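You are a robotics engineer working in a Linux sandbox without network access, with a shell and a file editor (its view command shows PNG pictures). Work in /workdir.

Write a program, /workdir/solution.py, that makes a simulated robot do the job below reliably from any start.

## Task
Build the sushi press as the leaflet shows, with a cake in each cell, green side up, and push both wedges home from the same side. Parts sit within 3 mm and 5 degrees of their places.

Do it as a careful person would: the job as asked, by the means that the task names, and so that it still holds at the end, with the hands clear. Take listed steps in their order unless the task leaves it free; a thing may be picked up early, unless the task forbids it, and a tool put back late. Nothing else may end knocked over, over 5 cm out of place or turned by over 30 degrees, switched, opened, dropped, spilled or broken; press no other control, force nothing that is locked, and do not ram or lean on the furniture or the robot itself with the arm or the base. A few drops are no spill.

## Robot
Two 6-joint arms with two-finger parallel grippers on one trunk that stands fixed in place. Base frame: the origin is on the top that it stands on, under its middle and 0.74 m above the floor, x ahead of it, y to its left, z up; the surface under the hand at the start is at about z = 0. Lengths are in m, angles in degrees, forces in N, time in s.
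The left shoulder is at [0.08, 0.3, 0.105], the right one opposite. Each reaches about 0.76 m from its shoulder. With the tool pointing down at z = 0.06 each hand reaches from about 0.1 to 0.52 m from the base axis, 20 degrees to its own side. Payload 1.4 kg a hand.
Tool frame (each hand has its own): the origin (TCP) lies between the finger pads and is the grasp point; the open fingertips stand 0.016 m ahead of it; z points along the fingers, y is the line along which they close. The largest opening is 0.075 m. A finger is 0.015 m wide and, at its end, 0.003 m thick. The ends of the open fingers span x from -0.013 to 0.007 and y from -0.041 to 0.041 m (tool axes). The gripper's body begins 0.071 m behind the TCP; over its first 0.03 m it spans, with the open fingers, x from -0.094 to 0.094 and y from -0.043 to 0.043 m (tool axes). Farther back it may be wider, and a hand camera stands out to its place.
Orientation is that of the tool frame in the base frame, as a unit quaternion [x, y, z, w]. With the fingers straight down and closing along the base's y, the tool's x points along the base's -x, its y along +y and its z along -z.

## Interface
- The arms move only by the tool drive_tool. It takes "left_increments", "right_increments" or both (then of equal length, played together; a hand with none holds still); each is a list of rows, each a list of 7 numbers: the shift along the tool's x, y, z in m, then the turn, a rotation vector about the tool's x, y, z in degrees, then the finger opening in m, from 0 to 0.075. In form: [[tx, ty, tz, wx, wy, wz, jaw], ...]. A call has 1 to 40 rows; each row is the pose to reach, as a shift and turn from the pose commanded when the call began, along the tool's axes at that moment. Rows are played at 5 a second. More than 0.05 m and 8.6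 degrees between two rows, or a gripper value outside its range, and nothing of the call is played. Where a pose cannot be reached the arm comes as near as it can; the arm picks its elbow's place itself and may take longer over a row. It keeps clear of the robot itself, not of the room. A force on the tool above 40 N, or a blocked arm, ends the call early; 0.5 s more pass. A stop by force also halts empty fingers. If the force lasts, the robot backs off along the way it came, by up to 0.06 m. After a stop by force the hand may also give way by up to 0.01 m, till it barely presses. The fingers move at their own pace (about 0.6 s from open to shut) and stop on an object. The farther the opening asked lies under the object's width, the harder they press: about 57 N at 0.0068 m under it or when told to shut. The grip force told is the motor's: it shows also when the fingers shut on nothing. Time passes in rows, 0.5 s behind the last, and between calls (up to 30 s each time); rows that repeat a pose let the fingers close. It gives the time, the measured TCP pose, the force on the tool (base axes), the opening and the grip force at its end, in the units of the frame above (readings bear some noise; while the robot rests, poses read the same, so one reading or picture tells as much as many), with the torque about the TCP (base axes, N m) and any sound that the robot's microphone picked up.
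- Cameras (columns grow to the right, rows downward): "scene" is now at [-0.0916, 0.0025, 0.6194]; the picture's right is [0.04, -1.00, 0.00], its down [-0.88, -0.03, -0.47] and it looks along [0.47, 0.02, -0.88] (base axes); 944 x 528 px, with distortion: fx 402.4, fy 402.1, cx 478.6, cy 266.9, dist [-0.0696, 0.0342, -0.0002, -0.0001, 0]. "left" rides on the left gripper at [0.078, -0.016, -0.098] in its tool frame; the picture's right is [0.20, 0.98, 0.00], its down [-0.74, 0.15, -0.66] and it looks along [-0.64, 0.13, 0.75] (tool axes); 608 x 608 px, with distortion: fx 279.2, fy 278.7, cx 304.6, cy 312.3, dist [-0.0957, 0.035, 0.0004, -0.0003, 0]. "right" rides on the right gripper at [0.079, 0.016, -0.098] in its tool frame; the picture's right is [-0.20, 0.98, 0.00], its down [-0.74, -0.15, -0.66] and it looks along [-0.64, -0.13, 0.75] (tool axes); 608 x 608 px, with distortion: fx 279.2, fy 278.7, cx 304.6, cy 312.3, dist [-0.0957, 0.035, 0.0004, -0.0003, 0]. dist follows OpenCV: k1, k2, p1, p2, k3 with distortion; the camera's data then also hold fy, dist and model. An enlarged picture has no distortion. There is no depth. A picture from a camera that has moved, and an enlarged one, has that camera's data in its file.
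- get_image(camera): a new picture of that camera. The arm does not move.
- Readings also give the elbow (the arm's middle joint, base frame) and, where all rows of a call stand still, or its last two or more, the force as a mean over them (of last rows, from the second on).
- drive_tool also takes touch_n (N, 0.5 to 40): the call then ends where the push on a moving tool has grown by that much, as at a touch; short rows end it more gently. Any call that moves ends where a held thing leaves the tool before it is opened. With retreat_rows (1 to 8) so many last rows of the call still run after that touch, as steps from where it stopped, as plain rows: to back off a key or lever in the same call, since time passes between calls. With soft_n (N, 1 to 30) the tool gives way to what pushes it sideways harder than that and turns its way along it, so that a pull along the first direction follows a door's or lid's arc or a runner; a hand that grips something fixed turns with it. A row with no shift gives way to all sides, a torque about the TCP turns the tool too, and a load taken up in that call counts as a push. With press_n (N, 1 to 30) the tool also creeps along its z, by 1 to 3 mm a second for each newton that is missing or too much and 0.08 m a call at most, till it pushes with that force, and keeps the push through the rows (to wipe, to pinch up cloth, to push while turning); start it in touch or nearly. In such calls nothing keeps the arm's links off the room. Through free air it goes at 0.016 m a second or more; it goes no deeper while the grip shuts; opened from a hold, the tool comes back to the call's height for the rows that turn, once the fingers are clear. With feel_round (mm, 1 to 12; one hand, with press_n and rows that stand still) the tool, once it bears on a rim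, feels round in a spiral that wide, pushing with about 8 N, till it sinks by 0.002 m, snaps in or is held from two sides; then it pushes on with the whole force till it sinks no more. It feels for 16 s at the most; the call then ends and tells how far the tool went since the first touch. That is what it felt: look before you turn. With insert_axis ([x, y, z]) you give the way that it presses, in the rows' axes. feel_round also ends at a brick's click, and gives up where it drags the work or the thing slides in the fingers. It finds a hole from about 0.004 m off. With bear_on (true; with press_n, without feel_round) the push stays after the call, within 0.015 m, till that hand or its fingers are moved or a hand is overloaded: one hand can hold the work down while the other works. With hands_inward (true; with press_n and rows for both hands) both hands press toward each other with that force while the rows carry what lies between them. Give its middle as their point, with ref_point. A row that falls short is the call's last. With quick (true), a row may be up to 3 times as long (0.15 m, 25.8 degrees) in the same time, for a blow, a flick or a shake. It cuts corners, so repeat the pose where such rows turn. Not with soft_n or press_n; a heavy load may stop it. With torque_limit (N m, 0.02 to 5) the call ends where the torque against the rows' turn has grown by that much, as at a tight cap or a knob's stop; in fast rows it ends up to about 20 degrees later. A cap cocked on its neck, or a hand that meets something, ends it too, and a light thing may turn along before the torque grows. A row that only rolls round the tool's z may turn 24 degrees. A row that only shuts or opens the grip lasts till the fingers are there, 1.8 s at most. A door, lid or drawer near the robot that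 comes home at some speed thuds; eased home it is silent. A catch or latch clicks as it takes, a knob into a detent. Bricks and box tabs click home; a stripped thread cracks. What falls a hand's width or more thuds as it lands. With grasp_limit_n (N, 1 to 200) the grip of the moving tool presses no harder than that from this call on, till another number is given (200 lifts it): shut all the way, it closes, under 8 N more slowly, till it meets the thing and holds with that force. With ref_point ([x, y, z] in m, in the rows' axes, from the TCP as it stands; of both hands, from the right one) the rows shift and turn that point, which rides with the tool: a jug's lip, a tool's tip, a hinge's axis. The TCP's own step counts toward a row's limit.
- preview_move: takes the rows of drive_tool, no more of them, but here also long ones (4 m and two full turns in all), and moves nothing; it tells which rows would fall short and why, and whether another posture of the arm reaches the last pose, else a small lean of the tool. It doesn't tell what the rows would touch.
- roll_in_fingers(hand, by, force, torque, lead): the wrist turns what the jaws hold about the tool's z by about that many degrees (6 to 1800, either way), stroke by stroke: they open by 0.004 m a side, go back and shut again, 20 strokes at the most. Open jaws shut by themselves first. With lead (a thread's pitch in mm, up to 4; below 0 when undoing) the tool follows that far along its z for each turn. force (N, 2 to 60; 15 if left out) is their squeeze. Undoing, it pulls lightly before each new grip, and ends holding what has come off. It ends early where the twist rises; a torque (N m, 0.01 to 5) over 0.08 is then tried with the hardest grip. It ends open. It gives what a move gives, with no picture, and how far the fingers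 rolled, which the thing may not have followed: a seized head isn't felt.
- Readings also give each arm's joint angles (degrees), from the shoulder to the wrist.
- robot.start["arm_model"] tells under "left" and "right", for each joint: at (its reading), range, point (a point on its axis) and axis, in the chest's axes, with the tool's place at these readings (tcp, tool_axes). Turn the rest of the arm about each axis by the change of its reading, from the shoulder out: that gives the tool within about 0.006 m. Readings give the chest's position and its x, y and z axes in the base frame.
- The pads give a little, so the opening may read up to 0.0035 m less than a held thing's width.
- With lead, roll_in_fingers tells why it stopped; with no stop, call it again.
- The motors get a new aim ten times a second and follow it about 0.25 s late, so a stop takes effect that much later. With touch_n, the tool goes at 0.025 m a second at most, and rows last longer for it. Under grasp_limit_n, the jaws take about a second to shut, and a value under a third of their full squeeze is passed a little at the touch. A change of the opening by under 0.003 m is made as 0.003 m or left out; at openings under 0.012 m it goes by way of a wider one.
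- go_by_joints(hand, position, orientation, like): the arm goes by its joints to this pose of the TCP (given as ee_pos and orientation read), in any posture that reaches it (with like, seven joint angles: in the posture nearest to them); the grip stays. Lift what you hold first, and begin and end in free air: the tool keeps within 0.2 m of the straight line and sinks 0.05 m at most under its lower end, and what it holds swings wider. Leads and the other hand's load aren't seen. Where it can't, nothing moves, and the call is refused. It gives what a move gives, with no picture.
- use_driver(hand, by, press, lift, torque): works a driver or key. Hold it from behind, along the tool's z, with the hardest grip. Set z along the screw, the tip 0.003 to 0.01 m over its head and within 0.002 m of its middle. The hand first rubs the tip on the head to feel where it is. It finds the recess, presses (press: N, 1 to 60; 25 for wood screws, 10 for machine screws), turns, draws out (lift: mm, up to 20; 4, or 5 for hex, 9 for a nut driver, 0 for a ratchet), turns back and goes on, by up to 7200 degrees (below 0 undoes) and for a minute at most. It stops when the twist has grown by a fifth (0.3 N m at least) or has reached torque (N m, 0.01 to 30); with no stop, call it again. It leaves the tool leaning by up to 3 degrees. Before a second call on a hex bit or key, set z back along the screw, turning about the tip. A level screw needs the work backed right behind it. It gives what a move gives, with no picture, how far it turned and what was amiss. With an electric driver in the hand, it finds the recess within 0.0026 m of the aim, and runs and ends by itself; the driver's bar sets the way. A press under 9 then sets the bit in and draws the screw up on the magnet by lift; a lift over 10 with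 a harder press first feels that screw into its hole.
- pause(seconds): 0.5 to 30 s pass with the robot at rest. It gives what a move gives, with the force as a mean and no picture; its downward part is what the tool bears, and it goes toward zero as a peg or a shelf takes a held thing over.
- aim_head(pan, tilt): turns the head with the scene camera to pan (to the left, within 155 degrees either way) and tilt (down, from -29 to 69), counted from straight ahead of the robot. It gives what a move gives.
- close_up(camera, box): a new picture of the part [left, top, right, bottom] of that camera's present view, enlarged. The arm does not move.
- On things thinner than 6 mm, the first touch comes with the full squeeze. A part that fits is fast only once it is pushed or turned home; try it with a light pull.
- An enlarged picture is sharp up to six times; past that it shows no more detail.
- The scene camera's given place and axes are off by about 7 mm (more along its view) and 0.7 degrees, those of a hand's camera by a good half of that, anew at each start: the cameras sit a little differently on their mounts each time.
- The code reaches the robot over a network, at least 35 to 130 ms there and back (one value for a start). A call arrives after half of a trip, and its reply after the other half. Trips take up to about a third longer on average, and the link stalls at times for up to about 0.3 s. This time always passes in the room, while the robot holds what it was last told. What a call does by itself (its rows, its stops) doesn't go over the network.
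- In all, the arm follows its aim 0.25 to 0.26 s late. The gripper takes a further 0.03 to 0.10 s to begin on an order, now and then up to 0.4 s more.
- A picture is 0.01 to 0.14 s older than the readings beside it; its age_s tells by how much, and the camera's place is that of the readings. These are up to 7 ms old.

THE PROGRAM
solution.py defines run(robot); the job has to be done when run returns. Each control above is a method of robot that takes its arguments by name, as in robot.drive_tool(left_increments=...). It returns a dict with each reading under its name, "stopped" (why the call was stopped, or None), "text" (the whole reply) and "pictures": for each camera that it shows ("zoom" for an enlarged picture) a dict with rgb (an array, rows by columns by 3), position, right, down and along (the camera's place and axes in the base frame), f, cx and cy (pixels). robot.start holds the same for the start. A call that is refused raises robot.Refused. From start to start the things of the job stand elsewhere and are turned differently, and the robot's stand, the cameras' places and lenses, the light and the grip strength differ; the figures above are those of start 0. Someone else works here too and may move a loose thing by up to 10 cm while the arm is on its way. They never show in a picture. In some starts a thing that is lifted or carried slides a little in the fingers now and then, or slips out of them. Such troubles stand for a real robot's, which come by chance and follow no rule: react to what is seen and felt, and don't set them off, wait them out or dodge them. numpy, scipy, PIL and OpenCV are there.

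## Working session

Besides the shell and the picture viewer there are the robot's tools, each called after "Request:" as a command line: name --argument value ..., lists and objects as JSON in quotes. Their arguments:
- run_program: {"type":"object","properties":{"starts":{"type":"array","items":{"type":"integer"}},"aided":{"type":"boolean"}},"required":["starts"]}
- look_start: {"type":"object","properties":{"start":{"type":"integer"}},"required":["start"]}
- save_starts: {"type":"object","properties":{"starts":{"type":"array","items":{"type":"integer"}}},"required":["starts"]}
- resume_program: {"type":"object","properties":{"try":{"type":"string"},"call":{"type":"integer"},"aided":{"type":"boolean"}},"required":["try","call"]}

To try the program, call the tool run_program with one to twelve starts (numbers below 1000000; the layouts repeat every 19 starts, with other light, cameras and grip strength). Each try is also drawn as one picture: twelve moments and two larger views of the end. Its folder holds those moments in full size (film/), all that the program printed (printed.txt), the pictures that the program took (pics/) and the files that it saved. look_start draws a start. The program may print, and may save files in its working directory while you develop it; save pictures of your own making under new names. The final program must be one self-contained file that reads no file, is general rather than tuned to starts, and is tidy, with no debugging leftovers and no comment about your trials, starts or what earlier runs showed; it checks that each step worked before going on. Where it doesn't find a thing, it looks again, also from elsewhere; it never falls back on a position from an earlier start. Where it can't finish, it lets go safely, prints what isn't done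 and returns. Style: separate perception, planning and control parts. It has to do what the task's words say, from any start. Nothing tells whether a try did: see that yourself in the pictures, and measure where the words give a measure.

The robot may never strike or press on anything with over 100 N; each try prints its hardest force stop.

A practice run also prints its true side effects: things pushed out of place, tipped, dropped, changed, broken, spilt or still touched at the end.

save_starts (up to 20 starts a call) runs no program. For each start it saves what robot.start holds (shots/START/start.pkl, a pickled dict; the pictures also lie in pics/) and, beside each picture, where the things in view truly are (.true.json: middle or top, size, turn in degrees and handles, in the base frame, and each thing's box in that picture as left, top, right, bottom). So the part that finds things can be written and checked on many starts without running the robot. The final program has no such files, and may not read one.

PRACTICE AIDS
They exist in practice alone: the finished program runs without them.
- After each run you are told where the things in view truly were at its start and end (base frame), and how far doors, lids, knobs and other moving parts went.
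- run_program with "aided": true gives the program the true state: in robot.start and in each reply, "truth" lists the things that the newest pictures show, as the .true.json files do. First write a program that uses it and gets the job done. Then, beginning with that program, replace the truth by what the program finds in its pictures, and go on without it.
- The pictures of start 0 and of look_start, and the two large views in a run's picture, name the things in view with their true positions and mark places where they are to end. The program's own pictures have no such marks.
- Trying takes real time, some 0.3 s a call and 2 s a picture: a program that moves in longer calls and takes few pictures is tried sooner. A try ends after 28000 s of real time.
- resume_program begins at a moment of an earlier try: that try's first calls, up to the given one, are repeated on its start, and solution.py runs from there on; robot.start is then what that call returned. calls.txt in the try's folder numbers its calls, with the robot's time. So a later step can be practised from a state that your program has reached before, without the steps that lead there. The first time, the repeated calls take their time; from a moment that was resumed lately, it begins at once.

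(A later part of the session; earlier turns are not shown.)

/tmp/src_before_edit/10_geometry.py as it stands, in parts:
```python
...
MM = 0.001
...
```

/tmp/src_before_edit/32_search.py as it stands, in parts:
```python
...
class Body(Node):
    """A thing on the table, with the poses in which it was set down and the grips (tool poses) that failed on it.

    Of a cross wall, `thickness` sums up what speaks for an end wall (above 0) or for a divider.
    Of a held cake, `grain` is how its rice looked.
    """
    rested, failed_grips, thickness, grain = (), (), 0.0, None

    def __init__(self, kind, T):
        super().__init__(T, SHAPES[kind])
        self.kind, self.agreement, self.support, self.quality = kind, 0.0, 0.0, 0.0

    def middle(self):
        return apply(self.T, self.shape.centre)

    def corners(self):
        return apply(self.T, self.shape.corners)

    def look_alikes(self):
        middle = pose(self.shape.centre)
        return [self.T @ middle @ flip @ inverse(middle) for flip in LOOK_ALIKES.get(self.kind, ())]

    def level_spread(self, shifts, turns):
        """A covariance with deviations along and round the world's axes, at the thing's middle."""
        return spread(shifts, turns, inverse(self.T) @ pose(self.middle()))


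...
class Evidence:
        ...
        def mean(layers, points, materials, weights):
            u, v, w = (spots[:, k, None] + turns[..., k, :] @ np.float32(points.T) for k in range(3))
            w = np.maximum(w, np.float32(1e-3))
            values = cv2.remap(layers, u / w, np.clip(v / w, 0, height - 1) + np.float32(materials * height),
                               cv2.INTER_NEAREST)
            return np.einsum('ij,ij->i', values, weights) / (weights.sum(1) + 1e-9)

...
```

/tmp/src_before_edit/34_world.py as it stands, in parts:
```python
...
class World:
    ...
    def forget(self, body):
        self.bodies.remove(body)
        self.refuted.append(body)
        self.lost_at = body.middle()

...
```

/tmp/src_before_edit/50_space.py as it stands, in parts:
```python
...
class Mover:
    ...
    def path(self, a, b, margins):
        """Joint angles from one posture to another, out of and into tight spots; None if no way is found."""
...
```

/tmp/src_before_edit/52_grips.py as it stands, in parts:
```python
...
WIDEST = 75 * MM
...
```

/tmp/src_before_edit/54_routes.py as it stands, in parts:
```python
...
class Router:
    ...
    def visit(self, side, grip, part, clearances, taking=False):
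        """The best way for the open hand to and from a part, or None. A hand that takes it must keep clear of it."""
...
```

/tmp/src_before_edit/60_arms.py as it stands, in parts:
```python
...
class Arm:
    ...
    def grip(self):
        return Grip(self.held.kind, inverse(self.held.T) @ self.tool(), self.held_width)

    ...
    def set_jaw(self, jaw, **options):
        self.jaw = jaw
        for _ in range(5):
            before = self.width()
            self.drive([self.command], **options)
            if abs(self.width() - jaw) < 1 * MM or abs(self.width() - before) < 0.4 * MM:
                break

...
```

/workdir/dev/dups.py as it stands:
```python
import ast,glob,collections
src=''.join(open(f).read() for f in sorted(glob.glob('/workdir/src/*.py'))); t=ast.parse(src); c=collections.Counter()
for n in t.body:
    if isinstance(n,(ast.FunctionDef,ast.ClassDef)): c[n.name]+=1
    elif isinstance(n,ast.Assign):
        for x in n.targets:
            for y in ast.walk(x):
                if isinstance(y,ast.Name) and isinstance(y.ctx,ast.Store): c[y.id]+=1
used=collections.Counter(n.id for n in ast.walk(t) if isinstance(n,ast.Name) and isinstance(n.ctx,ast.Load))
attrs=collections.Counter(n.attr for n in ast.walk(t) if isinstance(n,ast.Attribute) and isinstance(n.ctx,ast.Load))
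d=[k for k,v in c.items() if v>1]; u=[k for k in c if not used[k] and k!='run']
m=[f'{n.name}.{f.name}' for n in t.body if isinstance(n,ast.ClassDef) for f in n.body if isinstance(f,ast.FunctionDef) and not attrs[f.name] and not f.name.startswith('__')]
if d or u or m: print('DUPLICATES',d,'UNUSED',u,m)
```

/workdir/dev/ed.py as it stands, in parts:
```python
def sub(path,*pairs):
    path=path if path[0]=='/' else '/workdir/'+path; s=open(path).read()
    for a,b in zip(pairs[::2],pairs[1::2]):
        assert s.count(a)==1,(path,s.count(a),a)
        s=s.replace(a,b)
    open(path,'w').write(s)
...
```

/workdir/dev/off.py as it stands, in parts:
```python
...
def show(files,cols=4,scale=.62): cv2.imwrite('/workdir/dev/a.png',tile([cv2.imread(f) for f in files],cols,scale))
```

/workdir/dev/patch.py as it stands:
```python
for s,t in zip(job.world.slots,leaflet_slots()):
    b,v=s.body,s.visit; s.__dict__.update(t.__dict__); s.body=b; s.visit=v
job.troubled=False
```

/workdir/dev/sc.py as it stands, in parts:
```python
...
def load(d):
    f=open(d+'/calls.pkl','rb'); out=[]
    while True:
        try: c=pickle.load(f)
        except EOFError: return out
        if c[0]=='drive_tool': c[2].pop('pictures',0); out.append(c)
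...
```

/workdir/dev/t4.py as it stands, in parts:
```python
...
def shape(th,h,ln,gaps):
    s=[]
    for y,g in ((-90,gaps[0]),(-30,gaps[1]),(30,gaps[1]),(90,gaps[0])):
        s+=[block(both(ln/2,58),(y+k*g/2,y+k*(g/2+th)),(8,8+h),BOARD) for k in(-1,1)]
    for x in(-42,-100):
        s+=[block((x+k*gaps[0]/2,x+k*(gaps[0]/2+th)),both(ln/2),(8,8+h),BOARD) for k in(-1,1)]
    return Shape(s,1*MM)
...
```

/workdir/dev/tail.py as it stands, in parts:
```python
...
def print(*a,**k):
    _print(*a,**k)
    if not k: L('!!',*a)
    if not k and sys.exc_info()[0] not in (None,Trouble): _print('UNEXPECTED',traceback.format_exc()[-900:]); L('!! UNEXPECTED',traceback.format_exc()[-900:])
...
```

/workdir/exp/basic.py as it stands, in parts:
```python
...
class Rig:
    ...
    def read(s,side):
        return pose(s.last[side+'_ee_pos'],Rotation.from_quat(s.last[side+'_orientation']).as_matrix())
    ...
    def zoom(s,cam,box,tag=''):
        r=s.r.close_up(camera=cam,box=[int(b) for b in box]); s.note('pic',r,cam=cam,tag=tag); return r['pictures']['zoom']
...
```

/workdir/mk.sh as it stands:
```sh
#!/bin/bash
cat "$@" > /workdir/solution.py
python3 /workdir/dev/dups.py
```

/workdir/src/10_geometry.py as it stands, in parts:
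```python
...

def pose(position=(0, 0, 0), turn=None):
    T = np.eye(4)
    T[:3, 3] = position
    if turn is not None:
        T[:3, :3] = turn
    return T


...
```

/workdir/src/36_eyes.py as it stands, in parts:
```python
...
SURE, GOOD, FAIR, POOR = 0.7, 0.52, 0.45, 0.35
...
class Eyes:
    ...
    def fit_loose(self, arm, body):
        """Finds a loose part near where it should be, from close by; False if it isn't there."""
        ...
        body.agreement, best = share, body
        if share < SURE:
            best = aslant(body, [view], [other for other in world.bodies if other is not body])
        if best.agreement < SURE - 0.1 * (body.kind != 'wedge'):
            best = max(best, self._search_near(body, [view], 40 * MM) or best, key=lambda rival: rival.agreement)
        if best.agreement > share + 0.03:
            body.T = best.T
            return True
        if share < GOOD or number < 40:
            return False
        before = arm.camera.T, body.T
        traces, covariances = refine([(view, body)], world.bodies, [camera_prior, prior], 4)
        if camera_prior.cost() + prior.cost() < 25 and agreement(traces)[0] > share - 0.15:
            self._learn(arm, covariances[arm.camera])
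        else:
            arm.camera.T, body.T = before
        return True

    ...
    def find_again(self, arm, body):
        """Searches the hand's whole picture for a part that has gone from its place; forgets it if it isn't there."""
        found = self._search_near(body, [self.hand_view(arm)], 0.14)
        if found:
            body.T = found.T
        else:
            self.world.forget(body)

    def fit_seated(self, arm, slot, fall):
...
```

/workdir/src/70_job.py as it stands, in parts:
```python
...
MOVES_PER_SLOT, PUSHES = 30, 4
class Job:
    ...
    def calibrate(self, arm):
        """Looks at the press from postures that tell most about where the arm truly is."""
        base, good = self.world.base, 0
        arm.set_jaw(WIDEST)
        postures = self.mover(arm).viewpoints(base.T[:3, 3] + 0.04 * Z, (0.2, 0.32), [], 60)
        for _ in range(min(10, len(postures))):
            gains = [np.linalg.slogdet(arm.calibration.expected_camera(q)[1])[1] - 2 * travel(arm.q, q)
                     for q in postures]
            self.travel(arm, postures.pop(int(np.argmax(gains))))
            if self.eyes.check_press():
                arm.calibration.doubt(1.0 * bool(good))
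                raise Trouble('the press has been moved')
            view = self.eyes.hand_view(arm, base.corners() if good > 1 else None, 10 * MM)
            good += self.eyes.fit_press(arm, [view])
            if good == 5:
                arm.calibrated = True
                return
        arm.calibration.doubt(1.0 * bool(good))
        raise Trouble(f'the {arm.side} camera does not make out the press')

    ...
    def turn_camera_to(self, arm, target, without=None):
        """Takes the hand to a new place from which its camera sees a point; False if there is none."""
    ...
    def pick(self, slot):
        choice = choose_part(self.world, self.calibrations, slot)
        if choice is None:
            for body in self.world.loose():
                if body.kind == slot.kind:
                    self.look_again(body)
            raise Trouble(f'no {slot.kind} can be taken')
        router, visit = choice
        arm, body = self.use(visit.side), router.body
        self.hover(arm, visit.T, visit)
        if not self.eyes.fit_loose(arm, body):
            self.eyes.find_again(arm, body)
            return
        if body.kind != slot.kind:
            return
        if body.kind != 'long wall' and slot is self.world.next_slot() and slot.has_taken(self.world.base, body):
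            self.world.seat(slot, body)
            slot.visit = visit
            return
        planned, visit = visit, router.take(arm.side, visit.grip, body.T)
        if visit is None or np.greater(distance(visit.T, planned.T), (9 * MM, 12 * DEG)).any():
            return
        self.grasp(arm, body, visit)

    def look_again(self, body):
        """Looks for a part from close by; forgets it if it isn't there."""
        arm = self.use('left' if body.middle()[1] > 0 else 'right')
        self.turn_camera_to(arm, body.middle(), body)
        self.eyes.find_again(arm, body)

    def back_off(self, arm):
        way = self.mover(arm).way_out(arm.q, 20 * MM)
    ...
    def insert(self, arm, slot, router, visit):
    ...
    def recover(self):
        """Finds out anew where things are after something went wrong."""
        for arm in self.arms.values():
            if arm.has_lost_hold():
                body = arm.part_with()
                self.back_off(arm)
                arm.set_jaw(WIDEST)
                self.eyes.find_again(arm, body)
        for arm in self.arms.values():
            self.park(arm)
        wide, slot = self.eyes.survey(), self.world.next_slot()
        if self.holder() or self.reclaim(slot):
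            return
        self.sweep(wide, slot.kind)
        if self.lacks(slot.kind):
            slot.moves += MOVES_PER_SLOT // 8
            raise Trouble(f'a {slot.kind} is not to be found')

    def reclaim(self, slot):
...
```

View /workdir/dev/a.png

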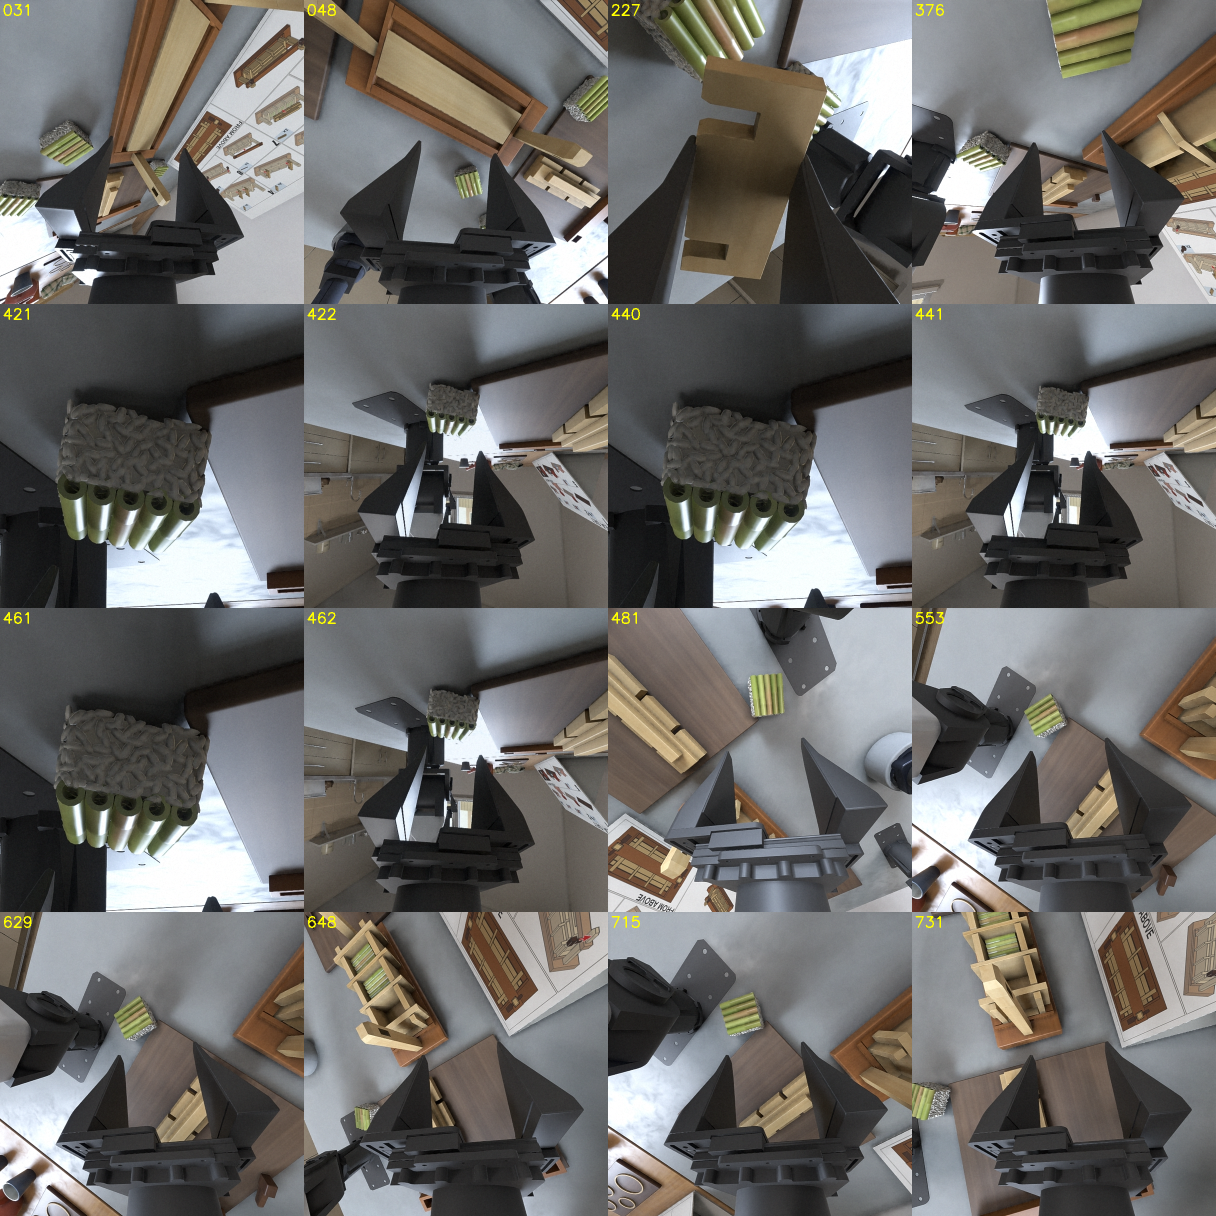

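```bash
cd /workdir && python - <<'E'
import sys; sys.path.insert(0,'dev')
from ed import *
sub('src/70_job.py',
"""        if not self.eyes.fit_loose(arm, body):
            self.eyes.find_again(arm, body)
            return
""","""        if not self.eyes.fit_loose(arm, body):
            self.seek(arm, body, visit.grip)
            return
""",
"""    def look_again(self, body):
""","""    def seek(self, arm, body, grip):
        \"\"\"Looks for a part that doesn't show before the hand. If it lies there after all, the view was a poor one.\"\"\"
        expected = body.middle()
        if not self.eyes.find_again(arm, body):
            self.look_again(body)
        if np.linalg.norm(body.middle() - expected) < 10 * MM:
            body.failed_grips += (grip.T,)
            body.poor_views += 1

    def look_again(self, body):
""",
"""        self.turn_camera_to(arm, body.middle(), body)
        self.eyes.find_again(arm, body)
""","""        self.turn_camera_to(arm, body.middle(), body)
        if not self.eyes.find_again(arm, body):
            self.world.forget(body)
""",
"""                arm.set_jaw(WIDEST)
                self.eyes.find_again(arm, body)
""","""                arm.set_jaw(WIDEST)
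                if not self.eyes.find_again(arm, body):
                    self.world.forget(body)
""",
"""            slot.moves += MOVES_PER_SLOT // 8
""","""            slot.moves += MOVES_PER_SLOT // 8
            self.world.refuted.clear()
""")
sub('src/36_eyes.py',
"""for a part that has gone from its place; forgets it if it isn't there.\"\"\"""","""for a part that has gone from its place; False if it doesn't show.\"\"\"""",
"""            body.T = found.T
        else:
            self.world.forget(body)
""","""            body.T = found.T
        return bool(found)
""",
"""        if share < GOOD or number < 40:
            return False
""","""        if share < (GOOD if body.poor_views < 2 else POOR) or number < 40:
            return False
""")
sub('src/32_search.py',
"""    rested, failed_grips, thickness, grain = (), (), 0.0, None""","""    rested, failed_grips, poor_views, thickness, grain = (), (), 0, 0.0, None""",
"""    Of a cross wall, `thickness`""","""    `poor_views` counts how often it lay before a hand whose camera could not make it out.
    Of a cross wall, `thickness`""")
E
./mk.sh src/*.py dev/tail.py; awk 'length>120' src/*.py
cat > /tmp/t3.py <<'E'
import sys,glob,cv2,os
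sys.path.insert(0,'dev')
from tile import tile
print(sorted(os.listdir('runs/065_start110/film')))
E
python /tmp/t3.py
```

```text
['00_0s.png', '01_69s.png', '02_95s.png', '03_134s.png', '04_170s.png', '05_237s.png', '06_295s.png', '07_414s.png', '08_519s.png', '09_715s.png', '10_838s.png', '11_939s.png']
```

Request:
run_program --starts '[112]' --aided true

```text
start 112: the program ran to its end; ended at 1301 s after 703 calls; force stops 0; side effects: none; picture: runs/067_start112/film.png
truly, at the start (base frame, m): sushi press base middle [0.328, -0.036, 0.07], turned -89.0 degrees; long mould wall middle [0.225, 0.268, 0.03], turned -91.0 degrees; thick end wall middle [0.442, 0.371, 0.027], turned 118.0 degrees; thin divider middle [0.384, 0.294, 0.027], turned -1.0 degrees; long mould wall middle [0.283, 0.267, 0.03], turned -91.0 degrees; thick end wall middle [0.303, 0.442, 0.005], turned -144.0 degrees; thin divider middle [0.383, 0.234, 0.027], turned -1.0 degrees; knotweed sushi cake middle [0.138, -0.232, 0.019], turned -30.0 degrees; knotweed sushi cake middle [0.209, -0.129, 0.015], turned 133.0 degrees; knotweed sushi cake middle [0.428, -0.227, 0.023], turned -101.0 degrees; pressing lid middle [0.293, -0.304, 0.027], turned -90.0 degrees; cross bar middle [0.315, -0.45, 0.015], turned 0.0 degrees; wedge middle [0.289, -0.515, 0.01], turned -106.0 degrees; wedge middle [0.465, -0.354, 0.018], turned -152.0 degrees; sushi cake board middle [0.315, -0.342, 0.004], turned -90.0 degrees; sushi mould board middle [0.325, 0.266, 0.008], turned -91.0 degrees
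truly, at the end (base frame, m): sushi press base middle [0.328, -0.036, 0.07], turned -89.0 degrees; long mould wall middle [0.361, -0.035, 0.044], turned -89.0 degrees; thick end wall middle [0.326, 0.051, 0.047], turned 1.0 degrees; thin divider middle [0.328, -0.063, 0.047], turned 1.0 degrees; long mould wall middle [0.295, -0.036, 0.044], turned 91.0 degrees; thick end wall middle [0.329, -0.122, 0.047], turned -179.0 degrees; thin divider middle [0.327, -0.007, 0.047], turned 1.0 degrees; pressing lid middle [0.327, -0.035, 0.077], turned -89.0 degrees; cross bar middle [0.328, -0.036, 0.103], turned 91.0 degrees; wedge middle [0.325, -0.158, 0.12], turned -90.0 degrees; wedge middle [0.322, 0.085, 0.12], turned -90.0 degrees; blue tea bowl middle [0.073, -0.738, 0.023], turned -90.0 degrees; blue tea bowl middle [-0.023, -0.77, 0.023], turned -90.0 degrees; side-handled teapot middle [0.028, -0.853, 0.031], turned -90.0 degrees; sushi cake board middle [0.315, -0.342, 0.004], turned -90.0 degrees; ringed tea tray middle [0.2, -0.845, 0.006], turned -90.0 degrees
The middle cake: the fingers did not close on the cake as they should.
The press is built.
JUDGE OK wedges 0.4 -0.9
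```

```bash
cd /workdir; grep -n "!!\|PICK.*cake\|loose cake\|find again\|PUT.*w4\|seated" runs/067_start112/dev.txt | cut -c1-210 | sed -n 7,60p; tail -1 runs/067_start112/dev.txt
```

```text
221: 431  568 #292 PICK middle cake right w50 tilt 1  jaw 68 g1.6 c0.0 drop None at [ 422.7 -231.5   37.1] 
222: 442  596 #301     loose cake True 0.23/239 moved [ 0.1  2.5  0.3  1.1 -0.1  0. ] cam [-0.3  0.6  0.5 -0.1  0.1  0. ] err [-6.8 -2.5 -0.9] yaw 79/-101 tilt 0/0
240: 467  652 #347 !! The middle cake: the fingers did not close on the cake as they should.
260: 477  659 #354 PICK middle cake right w50 tilt 0  jaw 68 g1.6 c0.0 drop None at [ 202.6 -129.4   29.9] 
261: 486  682 #361     loose cake True 0.25/235 moved [ 0.1  0.1  0.1  0.  -0.1 -0.3] cam [ 0.2  1.3  0.6 -0.   0.1  0.1] err [-5.4 -1.4 -0.2] yaw 133/133 tilt 0/0
287: 519  715 #388     seated True 0.21/148 [ 0.1  2.7 -0.1] TRUE [-0.9  3.   0.2] 1.7 deg err [-5.5 -3.2 -0.2] yaw 90/90 tilt 2/0
288: 524  715 #388 PICK left cake left w45 tilt 43 cam-low jaw 57 g1.7 c0.1 drop None at [ 133.  -232.8   28.4] 
289: 539  754 #398     loose cake False 0.12/165 moved [ 1.6  2.3  3.3 -1.8 -0.6  0.2] cam [ 0.1 -0.4 -0.8 -0.2 -0.  -0.1] err [-7.4 -4.3  0.3] yaw 149/-30 tilt 8/8
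290: 541  754 #399     find again True [ 130.6 -236.3   19.3] err [-7.4 -4.3  0.3] yaw 149/-30 tilt 8/8
291: 554  784 #408     find again True [ 127.6 -233.4   15.2] err [-10.4  -1.4  -3.8] yaw 150/-30 tilt 0/8
292: 561  784 #408 PICK left cake left w45 tilt 30 cam-low jaw 63 g4.2 c0.2 drop None at [ 137.  -217.2   32.8] 
293: 575  820 #418     loose cake True 0.16/150 moved [-4.6 -0.4  3.4 -3.7  6.1 -0.7] cam [-0.2  0.  -0.7 -0.1  0.  -0.1] err [-8.1 -3.4 -0.5] yaw 149/-30 tilt 7/8
294: 581  820 #418 PICK left cake left w45 tilt 42 cam-low jaw 63 g1.1 c0.6 drop None at [ 134.4 -226.6   24.7] 
295: 589  836 #424     loose cake False 0.08/133 moved [-0.1  1.2  0.2 -0.5  0.8 -0.1] cam [-0.2 -0.  -0.6 -0.3  0.  -0.2] err [-8.8 -4.4 -0.4] yaw 149/-30 tilt 8/8
296: 592  836 #425     find again True [ 129.2 -236.4   18.6] err [-8.8 -4.4 -0.4] yaw 149/-30 tilt 8/8
297: 608  869 #436     find again True [ 129.6 -234.3   18.9] err [-8.4 -2.3 -0.1] yaw 150/-30 tilt 8/8
298: 613  869 #436 PICK left cake right w45 tilt 42 cam-high jaw 63 g6.8 c0.8 drop None at [ 140.6 -210.5   39. ] 
299: 621  885 #443     loose cake True 0.30/218 moved [ 0.2  0.5  1.2 -0.2 -0.5 -0.2] cam [0.3 0.7 0.4 0.1 0.1 0. ] err [-8.8 -2.7  1. ] yaw 149/-30 tilt 8/8
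308: 630  899 #454 PUT right w45 tilt 45 cam-high jaw 55 g0.0 c0.9 drop 0.025 at [293.7  18.2  86.4]
331: 658  926 #473     seated True 0.22/179 [-2.4 -0.4 -1. ] TRUE [-3.  -1.   0.2] 2.9 deg err [-4.2 -2.8 -1.2] yaw -90/91 tilt 3/0
332: 659  926 #473 PICK right cake right w50 tilt 0  jaw 68 g2.1 c0.0 drop None at [ 419.  -240.9   37.2] 
333: 665  940 #478     loose cake True 0.22/245 moved [-1.   1.1 -0.3  0.5  0.3 -0.1] cam [0.2 1.2 0.2 0.1 0.1 0. ] err [-6.9 -3.3 -1.2] yaw 79/-100 tilt 0/0
361: 701  976 #508     seated True 0.21/141 [ 0.6 -0.2 -0.8] TRUE [1.  0.  0.2] 0.9 deg err [-6.  -1.8 -1. ] yaw 90/-89 tilt 1/0
391: 738 1023 #539     seated True 0.81/515 [-0.7 -0.9 -0.6] TRUE [-1. -1. -0.] 0.5 deg err [-5.1 -2.5 -0.6] yaw 91/-89 tilt 0/0
418: 784 1069 #569     seated True 0.86/270 [-0.5  0.1 -1.1] TRUE [-0.  0. -0.] 0.4 deg err [-5.2 -1.7 -1.1] yaw 91/91 tilt 0/0
449: 822 1120 #603     seated True 0.83/168 [-0.1 -5.4  0.7] TRUE [-0.2 -4.6  1.2] 6.2 deg err [-4.9 -2.1 -0.5] yaw -90/-90 tilt 6/6
476: 852 1163 #632     seated True 0.77/183 [-0.  -6.8  0.4] TRUE [-0.2 -7.9  0.2] 6.5 deg err [-5.3 -2.2  0.2] yaw -89/-89 tilt 6/7
478: 856 1171 #636     seated True 0.74/191 [-0.  -7.3  0.3] TRUE [-0.2 -7.9  0.2] 6.3 deg err [-5.8 -2.2  0.1] yaw -89/-89 tilt 6/7
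488: 867 1185 #649     seated True 0.64/225 [ 0.4  0.9 -0.1] TRUE [-0.1  0.1  0.2] 1.2 deg err [-5.6 -2.6 -0.4] yaw -90/-89 tilt 1/0
505: 885 1224 #674     seated True 0.65/228 [ 0.4 -0.1 -0.1] TRUE [-0.1 -0.9  0.2] 1.4 deg err [-5.6 -2.6 -0.4] yaw -90/-90 tilt 1/0
507: 894 1251 #682     seated True 0.74/196 [ 0.3 -7.   0.5] TRUE [-0.2 -7.6  0.2] 6.8 deg err [-3.6 -2.6  0.3] yaw -89/-89 tilt 7/7
517: 905 1266 #695     seated True 0.67/225 [ 0.6 -0.3  0. ] TRUE [0.9 0.4 0.2] 1.2 deg err [-4.8 -1.8 -0.2] yaw -90/-90 tilt 1/0
519: 915 1289 #700     seated True 0.66/228 [ 0.  -0.3 -0.1] TRUE [-0.1 -0.9  0.2] 1.6 deg err [-5.8 -2.2 -0.4] yaw -91/-90 tilt 1/0
520: 918 1301 #702 !! The press is built.
522: 919 1301 #703 !! JUDGE OK wedges 0.4 -0.9 
 919 1301 #703 !! JUDGE OK wedges 0.4 -0.9 
```

```bash
cd /workdir && sed -n 222,243p runs/067_start112/dev.txt | cut -c1-200; sed -n 262,275p runs/067_start112/dev.txt | cut -c1-160
```

```text
 442  596 #301     loose cake True 0.23/239 moved [ 0.1  2.5  0.3  1.1 -0.1  0. ] cam [-0.3  0.6  0.5 -0.1  0.1  0. ] err [-6.8 -2.5 -0.9] yaw 79/-101 tilt 0/0
 443  597 #303       drive right 4 [-1.1 -2.  23.9] {'touch_n': 5.0} F [-0.9 -0.1  0.4] w 68.0   
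 443  599 #303     feel_to left 1.5 [-0.4 -0.8  1.1] 0.4 deg
 443  599 #304       drive right 2 [-0.1 -0.3  4.1] {'touch_n': 5.0} F [-1.6  0.1 -0.1] w 68.0   
 443  600 #304     feel_to left 1.7 [-1.5 -0.8  0.1] 0.4 deg
 444  603 #306     shut {'grasp_limit_n': 1.0} w 49.0 N 2.5
 446  606 #309     shut {'grasp_limit_n': 1.5} w 48.6 N 2.8
 447  610 #312     shut {'grasp_limit_n': 1.5} w 49.8 N 2.2
 449  613 #315     shut {'grasp_limit_n': 1.5} w 49.4 N 2.0
 450  617 #318     shut {'grasp_limit_n': 1.5} w 48.6 N 2.3
 452  621 #321     shut {'grasp_limit_n': 2.0} w 47.1 N 2.6
 454  624 #324     shut {'grasp_limit_n': 2.0} w 49.8 N 2.3
 457  630 #329     shut {'grasp_limit_n': 2.0} w 48.3 N 2.1
 458  633 #332     shut {'grasp_limit_n': 2.0} w 47.5 N 1.9
 460  637 #335     shut {'grasp_limit_n': 2.0} w 49.8 N 2.0
 462  641 #338     shut {'grasp_limit_n': 2.0} w 48.3 N 1.8
 464  644 #341     shut {'grasp_limit_n': 2.0} w 47.9 N 3.5
 466  648 #344     shut {'grasp_limit_n': 2.0} w 49.8 N 1.9
 467  652 #347 !! The middle cake: the fingers did not close on the cake as they should.
 475  659 #354     check False 0.73/7400 [0. 0. 0. 0. 0. 0.]
 475  659 #354   survey: missing {} cam [-1.4 -0.7  0.1 -0.5  0.1 -0.1]
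 475  659 #354       base        q0.66 [322.7 -38.2  70.2] tilt 0 err [-5.3 -2.2  0.2] yaw -90/-89 tilt 0/0
 487  684 #363       drive right 4 [ 1.1  1.7 23.8] {'touch_n': 5.0} F [-0.3 -0.6  1.3] w 65.7   
 487  686 #363     feel_to left 0.6 [0.1 0.5 0.4] 0.2 deg
 488  686 #364       drive right 2 [0.2 0.3 4.1] {'touch_n': 5.0} F [-0.9  0.8  1.1] w 65.7   
 488  688 #364     feel_to left 0.3 [0.1 0.1 0.3] 0.2 deg
 489  691 #366     shut {'grasp_limit_n': 1.0} w 47.1 N 0.6
 491  694 #369     shut {'grasp_limit_n': 1.5} w 44.8 N 2.1
 493  696 #371     held True 0.48/153 moved [ 1.1  0.3  0.6 -0.3 -0.6 -0.3] w 44.8 err [-5.9 -2.2 -0.9] yaw 133/133 tilt 1/0
 495  696 #372     check False 0.73/829 [0. 0. 0. 0. 0. 0.]
 495  696 #372 PUT right w50 tilt 1  jaw 60 g0.0 c0.8 drop 0.028 at [323.  -35.6  86.9]
 501  703 #375     held True 0.68/178 moved [ 0.1  0.  -0.  -0.5 -0.2 -0.1] w 44.8 err [-3.4 -1.8 -1.2] yaw 91/91 tilt 1/1
 504  706 #378     held True 0.71/177 moved [ 0.   0.1 -0.1 -0.3  0.4 -0.2] w 44.8 err [-4.3 -1.6 -1.3] yaw 91/90 tilt 1/1
 505  706 #378     press right True 0.69/503 cam moved [ 1.5 -1.1 -0.5  0.  -0.2 -0. ] mount [-4.1  3.4  0.8] sd [0.8 0.7 0.8]
 506  706 #379       drive right 2 [-1.  -2.4 -0. ] {'touch_n': 8.0} F [ 2.3  2.  -0.1] w 44.8   
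 506  708 #379     feel_to left 1.1 [-0.2 -0.8  0.6] 0.4 deg
```

```bash
cd /workdir && cat > dev/cakes.py <<'E'
# for each try of a run: the scene close-up of the press with the most green in it (the last before the lid), and the last one
import json,glob,numpy as np,cv2,sys
out=[]
for d in sorted(glob.glob('/workdir/runs/%s_start*'%sys.argv[1])):
    best=(-1,None,0); last=None
    for f in sorted(glob.glob(d+'/pics/*zoom.json'),key=lambda f:int(f.split('/')[-1].split('_')[0])):
        p=json.load(open(f))
        if p['position'][2]<.58 or p['position'][0]>-.03 or abs(p['position'][1])>.06 or p['f']<1100: continue
        im=cv2.imread(f[:-4]+'png'); h,w=im.shape[:2]; c=im[h//5:h*9//10,w//4:w*3//4].astype(float)+4
        g=((np.log(c)@(-.5,1.5,-1))>.16).mean()
        if g>best[0]*.97: best=(max(g,best[0]),im,f[-13:-10])
        last=im
    h,w=best[1].shape[:2]
    im=cv2.resize(best[1][h//6:,w//8:w*7//8],(420,260)); cv2.putText(im,d[-3:]+' '+best[2],(4,20),0,.7,(0,255,255),2); out.append(im)
while len(out)%3: out.append(out[0]*0)
cv2.imwrite('/workdir/dev/a.png',np.vstack([np.hstack(out[i:i+3]) for i in range(0,len(out),3)]))
E
python dev/cakes.py 065
```

```text
(no output)
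```

View /workdir/dev/a.png

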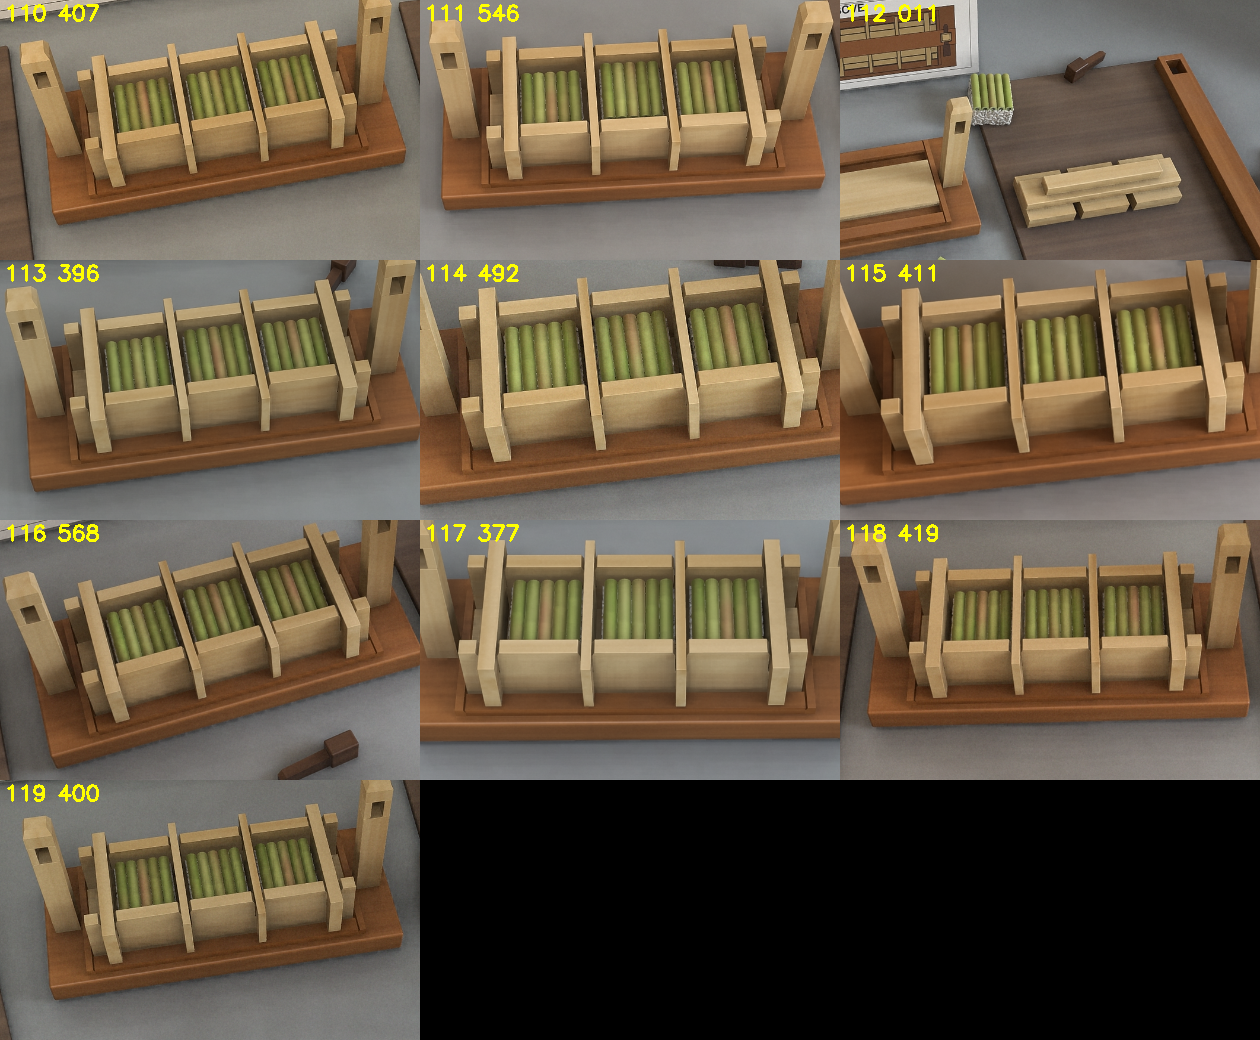

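```bash
cd /workdir; grep -h JUDGE runs/06[17]_*/printed.txt runs/05[5-9]_*/printed.txt 2>/dev/null | cut -c1-60 | tr '\n' ';'; sed -n '/^def _judge/,$p' dev/tail.py
```

```text
JUDGE OK wedges 0.2 0.2 ;JUDGE OK wedges 0.5 -0.0 ;JUDGE OK wedges 0.2 -0.8 ;JUDGE OK wedges 0.3 -1.0 ;JUDGE OK wedges -0.8 0.2 ;JUDGE FAIL left wedge [  1. -13.   0.] t8; right wedge [-243;JUDGE OK wedges -1.4 0.9 ;JUDGE OK wedges 0.2 0.2 ;JUDGE OK wedges -0.6 0.1 ;JUDGE OK wedges 0.4 -1.9 ;JUDGE OK wedges -0.3 0.9 ;JUDGE OK wedges -0.1 -1.4 ;JUDGE OK wedges 0.4 -0.9 ;JUDGE OK wedges -0.2 0.5 {'sushi press base': [55.0, 6.0, 0.;JUDGE OK wedges 0.2 -0.8 ;JUDGE OK wedges -1.8 1.2 {'sushi press base': [3.0, 1.0, 0.0;JUDGE OK wedges 1.4 0.1 {'sushi press base': [52.0, -12.0, 0;JUDGE OK wedges 0.6 -0.1 ;JUDGE OK wedges -1.1 -0.4 ;JUDGE OK wedges 0.2 0.2 ;JUDGE OK wedges -0.8 0.2 ;JUDGE OK wedges 0.2 0.0 ;JUDGE OK wedges 0.2 -0.8 ;JUDGE OK wedges 0.2 1.2 ;JUDGE OK wedges -0.8 0.2 ;JUDGE OK wedges -0.8 0.2 ;JUDGE OK wedges 0.2 0.2 ;JUDGE OK wedges 1.1 0.4 ;JUDGE OK wedges 0.2 -0.8 ;JUDGE OK wedges 1.0 -0.5 ;JUDGE FAIL lid [2. 2. 0.] t0 wedges 0.5 -0.0 ;JUDGE OK wedges 0.2 -1.8 ;JUDGE OK wedges 0.8 -0.4 ;JUDGE OK wedges -0.8 -0.8 ;JUDGE OK wedges -0.4 0.9 ;JUDGE OK wedges 0.2 -0.8 ;JUDGE OK wedges 0.2 0.2 ;JUDGE OK wedges -0.8 0.2 ;JUDGE OK wedges 0.4 -0.9 ;JUDGE OK wedges -0.1 0.6 {'sushi press base': [65.0, -12.0, ;JUDGE OK wedges -0.3 -0.1 ;JUDGE OK wedges 0.2 -0.8 ;JUDGE OK wedges -0.8 0.2 ;JUDGE OK wedges 0.2 -0.8 ;JUDGE OK wedges 1.3 -1.0 ;def _judge(robot):
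    if not _truth[0]: return
    robot.get_image(camera='scene'); w=_job[0].world; bad=[]; out=[]
    bs=[t for t in _truth[0] if t['name']=='sushi press base'][0]
    B=max((pose(np.array(bs['centre'])*(1,1,0))@turn(Z,bs['yaw']*DEG+k) for k in (0,math.pi)),key=lambda T:T[0,1])
    for slot in w.slots:
        ts=[t for t in _truth[0] if _NAMES.get(t['name'])==slot.kind]
        if slot.kind=='cake': ts=[t for t in ts if np.linalg.norm(apply(inverse(B),t['centre'])-apply(slot.local,SHAPES['cake'].centre))<25*MM]
        if not ts and slot.kind=='cake' and slot.body: continue
        if not ts: bad.append(slot.name+' unseen'); continue
        o,t=min((((apply(inverse(B),t['centre'])-apply(slot.local,SHAPES[slot.kind].centre))/MM,t) for t in ts),key=lambda x:np.linalg.norm(x[0]))
        if np.linalg.norm(o)>(7 if slot.kind=='cake' else 2.9) or t['tilt']>4: bad.append('%s %s t%d'%(slot.name,o.round(),t['tilt']))
        if slot.kind=='wedge': out.append(round(o[1],1))
    print('JUDGE','FAIL '+'; '.join(bad)[:300] if bad else 'OK','wedges',*out,{k:((v[1]-v[0])/MM).round().tolist() for k,v in _still.items() if np.linalg.norm(v[1]-v[0])>3*MM} or '')
```

```bash
cd /workdir && ./mk.sh src/*.py && awk 'length>120' solution.py; grep -n -i "debug\|trial\|start [0-9]\|run [0-9]\|todo\|hack\|open(\|pickle\|truth" solution.py; python - <<'E'
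import ast,re,collections
s=open('/workdir/solution.py').read(); t=ast.parse(s)
words=collections.Counter(re.findall(r'[A-Za-z_]\w*',s))
names=[]
for n in ast.walk(t):
    if isinstance(n,(ast.FunctionDef,ast.ClassDef)): names.append(n.name)
for n in t.body:
    if isinstance(n,ast.Assign):
        for x in ast.walk(n.targets[0]):
            if isinstance(x,ast.Name): names.append(x.id)
print('unused:',[n for n in names if words[n]<2 and n!='run'])
for f in ast.walk(t):
    if isinstance(f,ast.FunctionDef):
        st={x.id for x in ast.walk(f) if isinstance(x,ast.Name) and isinstance(x.ctx,ast.Store)}|{a.arg for a in f.args.args}
        ld={x.id for x in ast.walk(f) if isinstance(x,ast.Name) and isinstance(x.ctx,ast.Load)}
        u=st-ld-{'_','self'}
        if u: print(f.name,u)
E
grep -n "^ *#" solution.py | grep -v "=====\|-----" | cut -c1-135
```

```text
unused: []
24:# Geometry
111:# Perception: shapes made of convex solids
242:# Perception: the robot's own shape (mm, in the frames of its links)
284:# Perception: the shapes of the parts (mm; x along, y across, z up from the middle of the underside)
372:# The ways in which each kind of part can lie, the usual one first, with the quarter turns that it takes to right it.
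401:# Perception: pictures, and fitting shapes to their edges
428:# Colour of each material against the table's: mean, deviation and correlations of log(R/G), log(G/B) and log(G).
429:# Pale wood looks warmer in the shade of other wood.
444:# How little the colour of a polished material says in a camera that may face the window.
873:# Perception: searching pictures for things
879:# Colours are matched to plain shapes, of which no part hides another.
882:# Turns about its middle that leave a thing's outline much the same.
1175:# Perception: what is known of the table
1177:# How far a part in its place may show from it: along, across and above (mm), and turned (degrees).
1180:# The wedges go 1.75 mm deeper than the leaflet draws them, so that their heavy heads cannot tip them off the bar.
1242:# Round the press's own part of the table nothing is looked at: the arms keep off the wall and high above the sides.
1322:# Perception: taking pictures and keeping the world up to date
1739:# Planning: arm kinematics
1878:# Planning: clearance and paths
1944:# The robot keeps the fingers this much further from the arm's own foot than the rest of the hand.
2079:# Planning: ways to hold each kind of part
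2095:# Pairs of opposite faces: their axis, their distance, a price for using them, and points midway between them (mm).
2183:# Planning: the route of a part into its slot
2546:# Planning: passing a part from hand to hand, which turns it as no rest on the table can
2549:# Frames between the two hands: z lies midway between their directions, and y points from the left one to the right one.
2636:# Control: the arms
2641:# The squeezes that are tried on a cake, each with the share of its width under which the grip counts as firm.
2811:# Control: the job
```

```bash
cd /workdir && cp solution.py /tmp/final_068.py && python -c "import solution"
```

```text
(no output)
```

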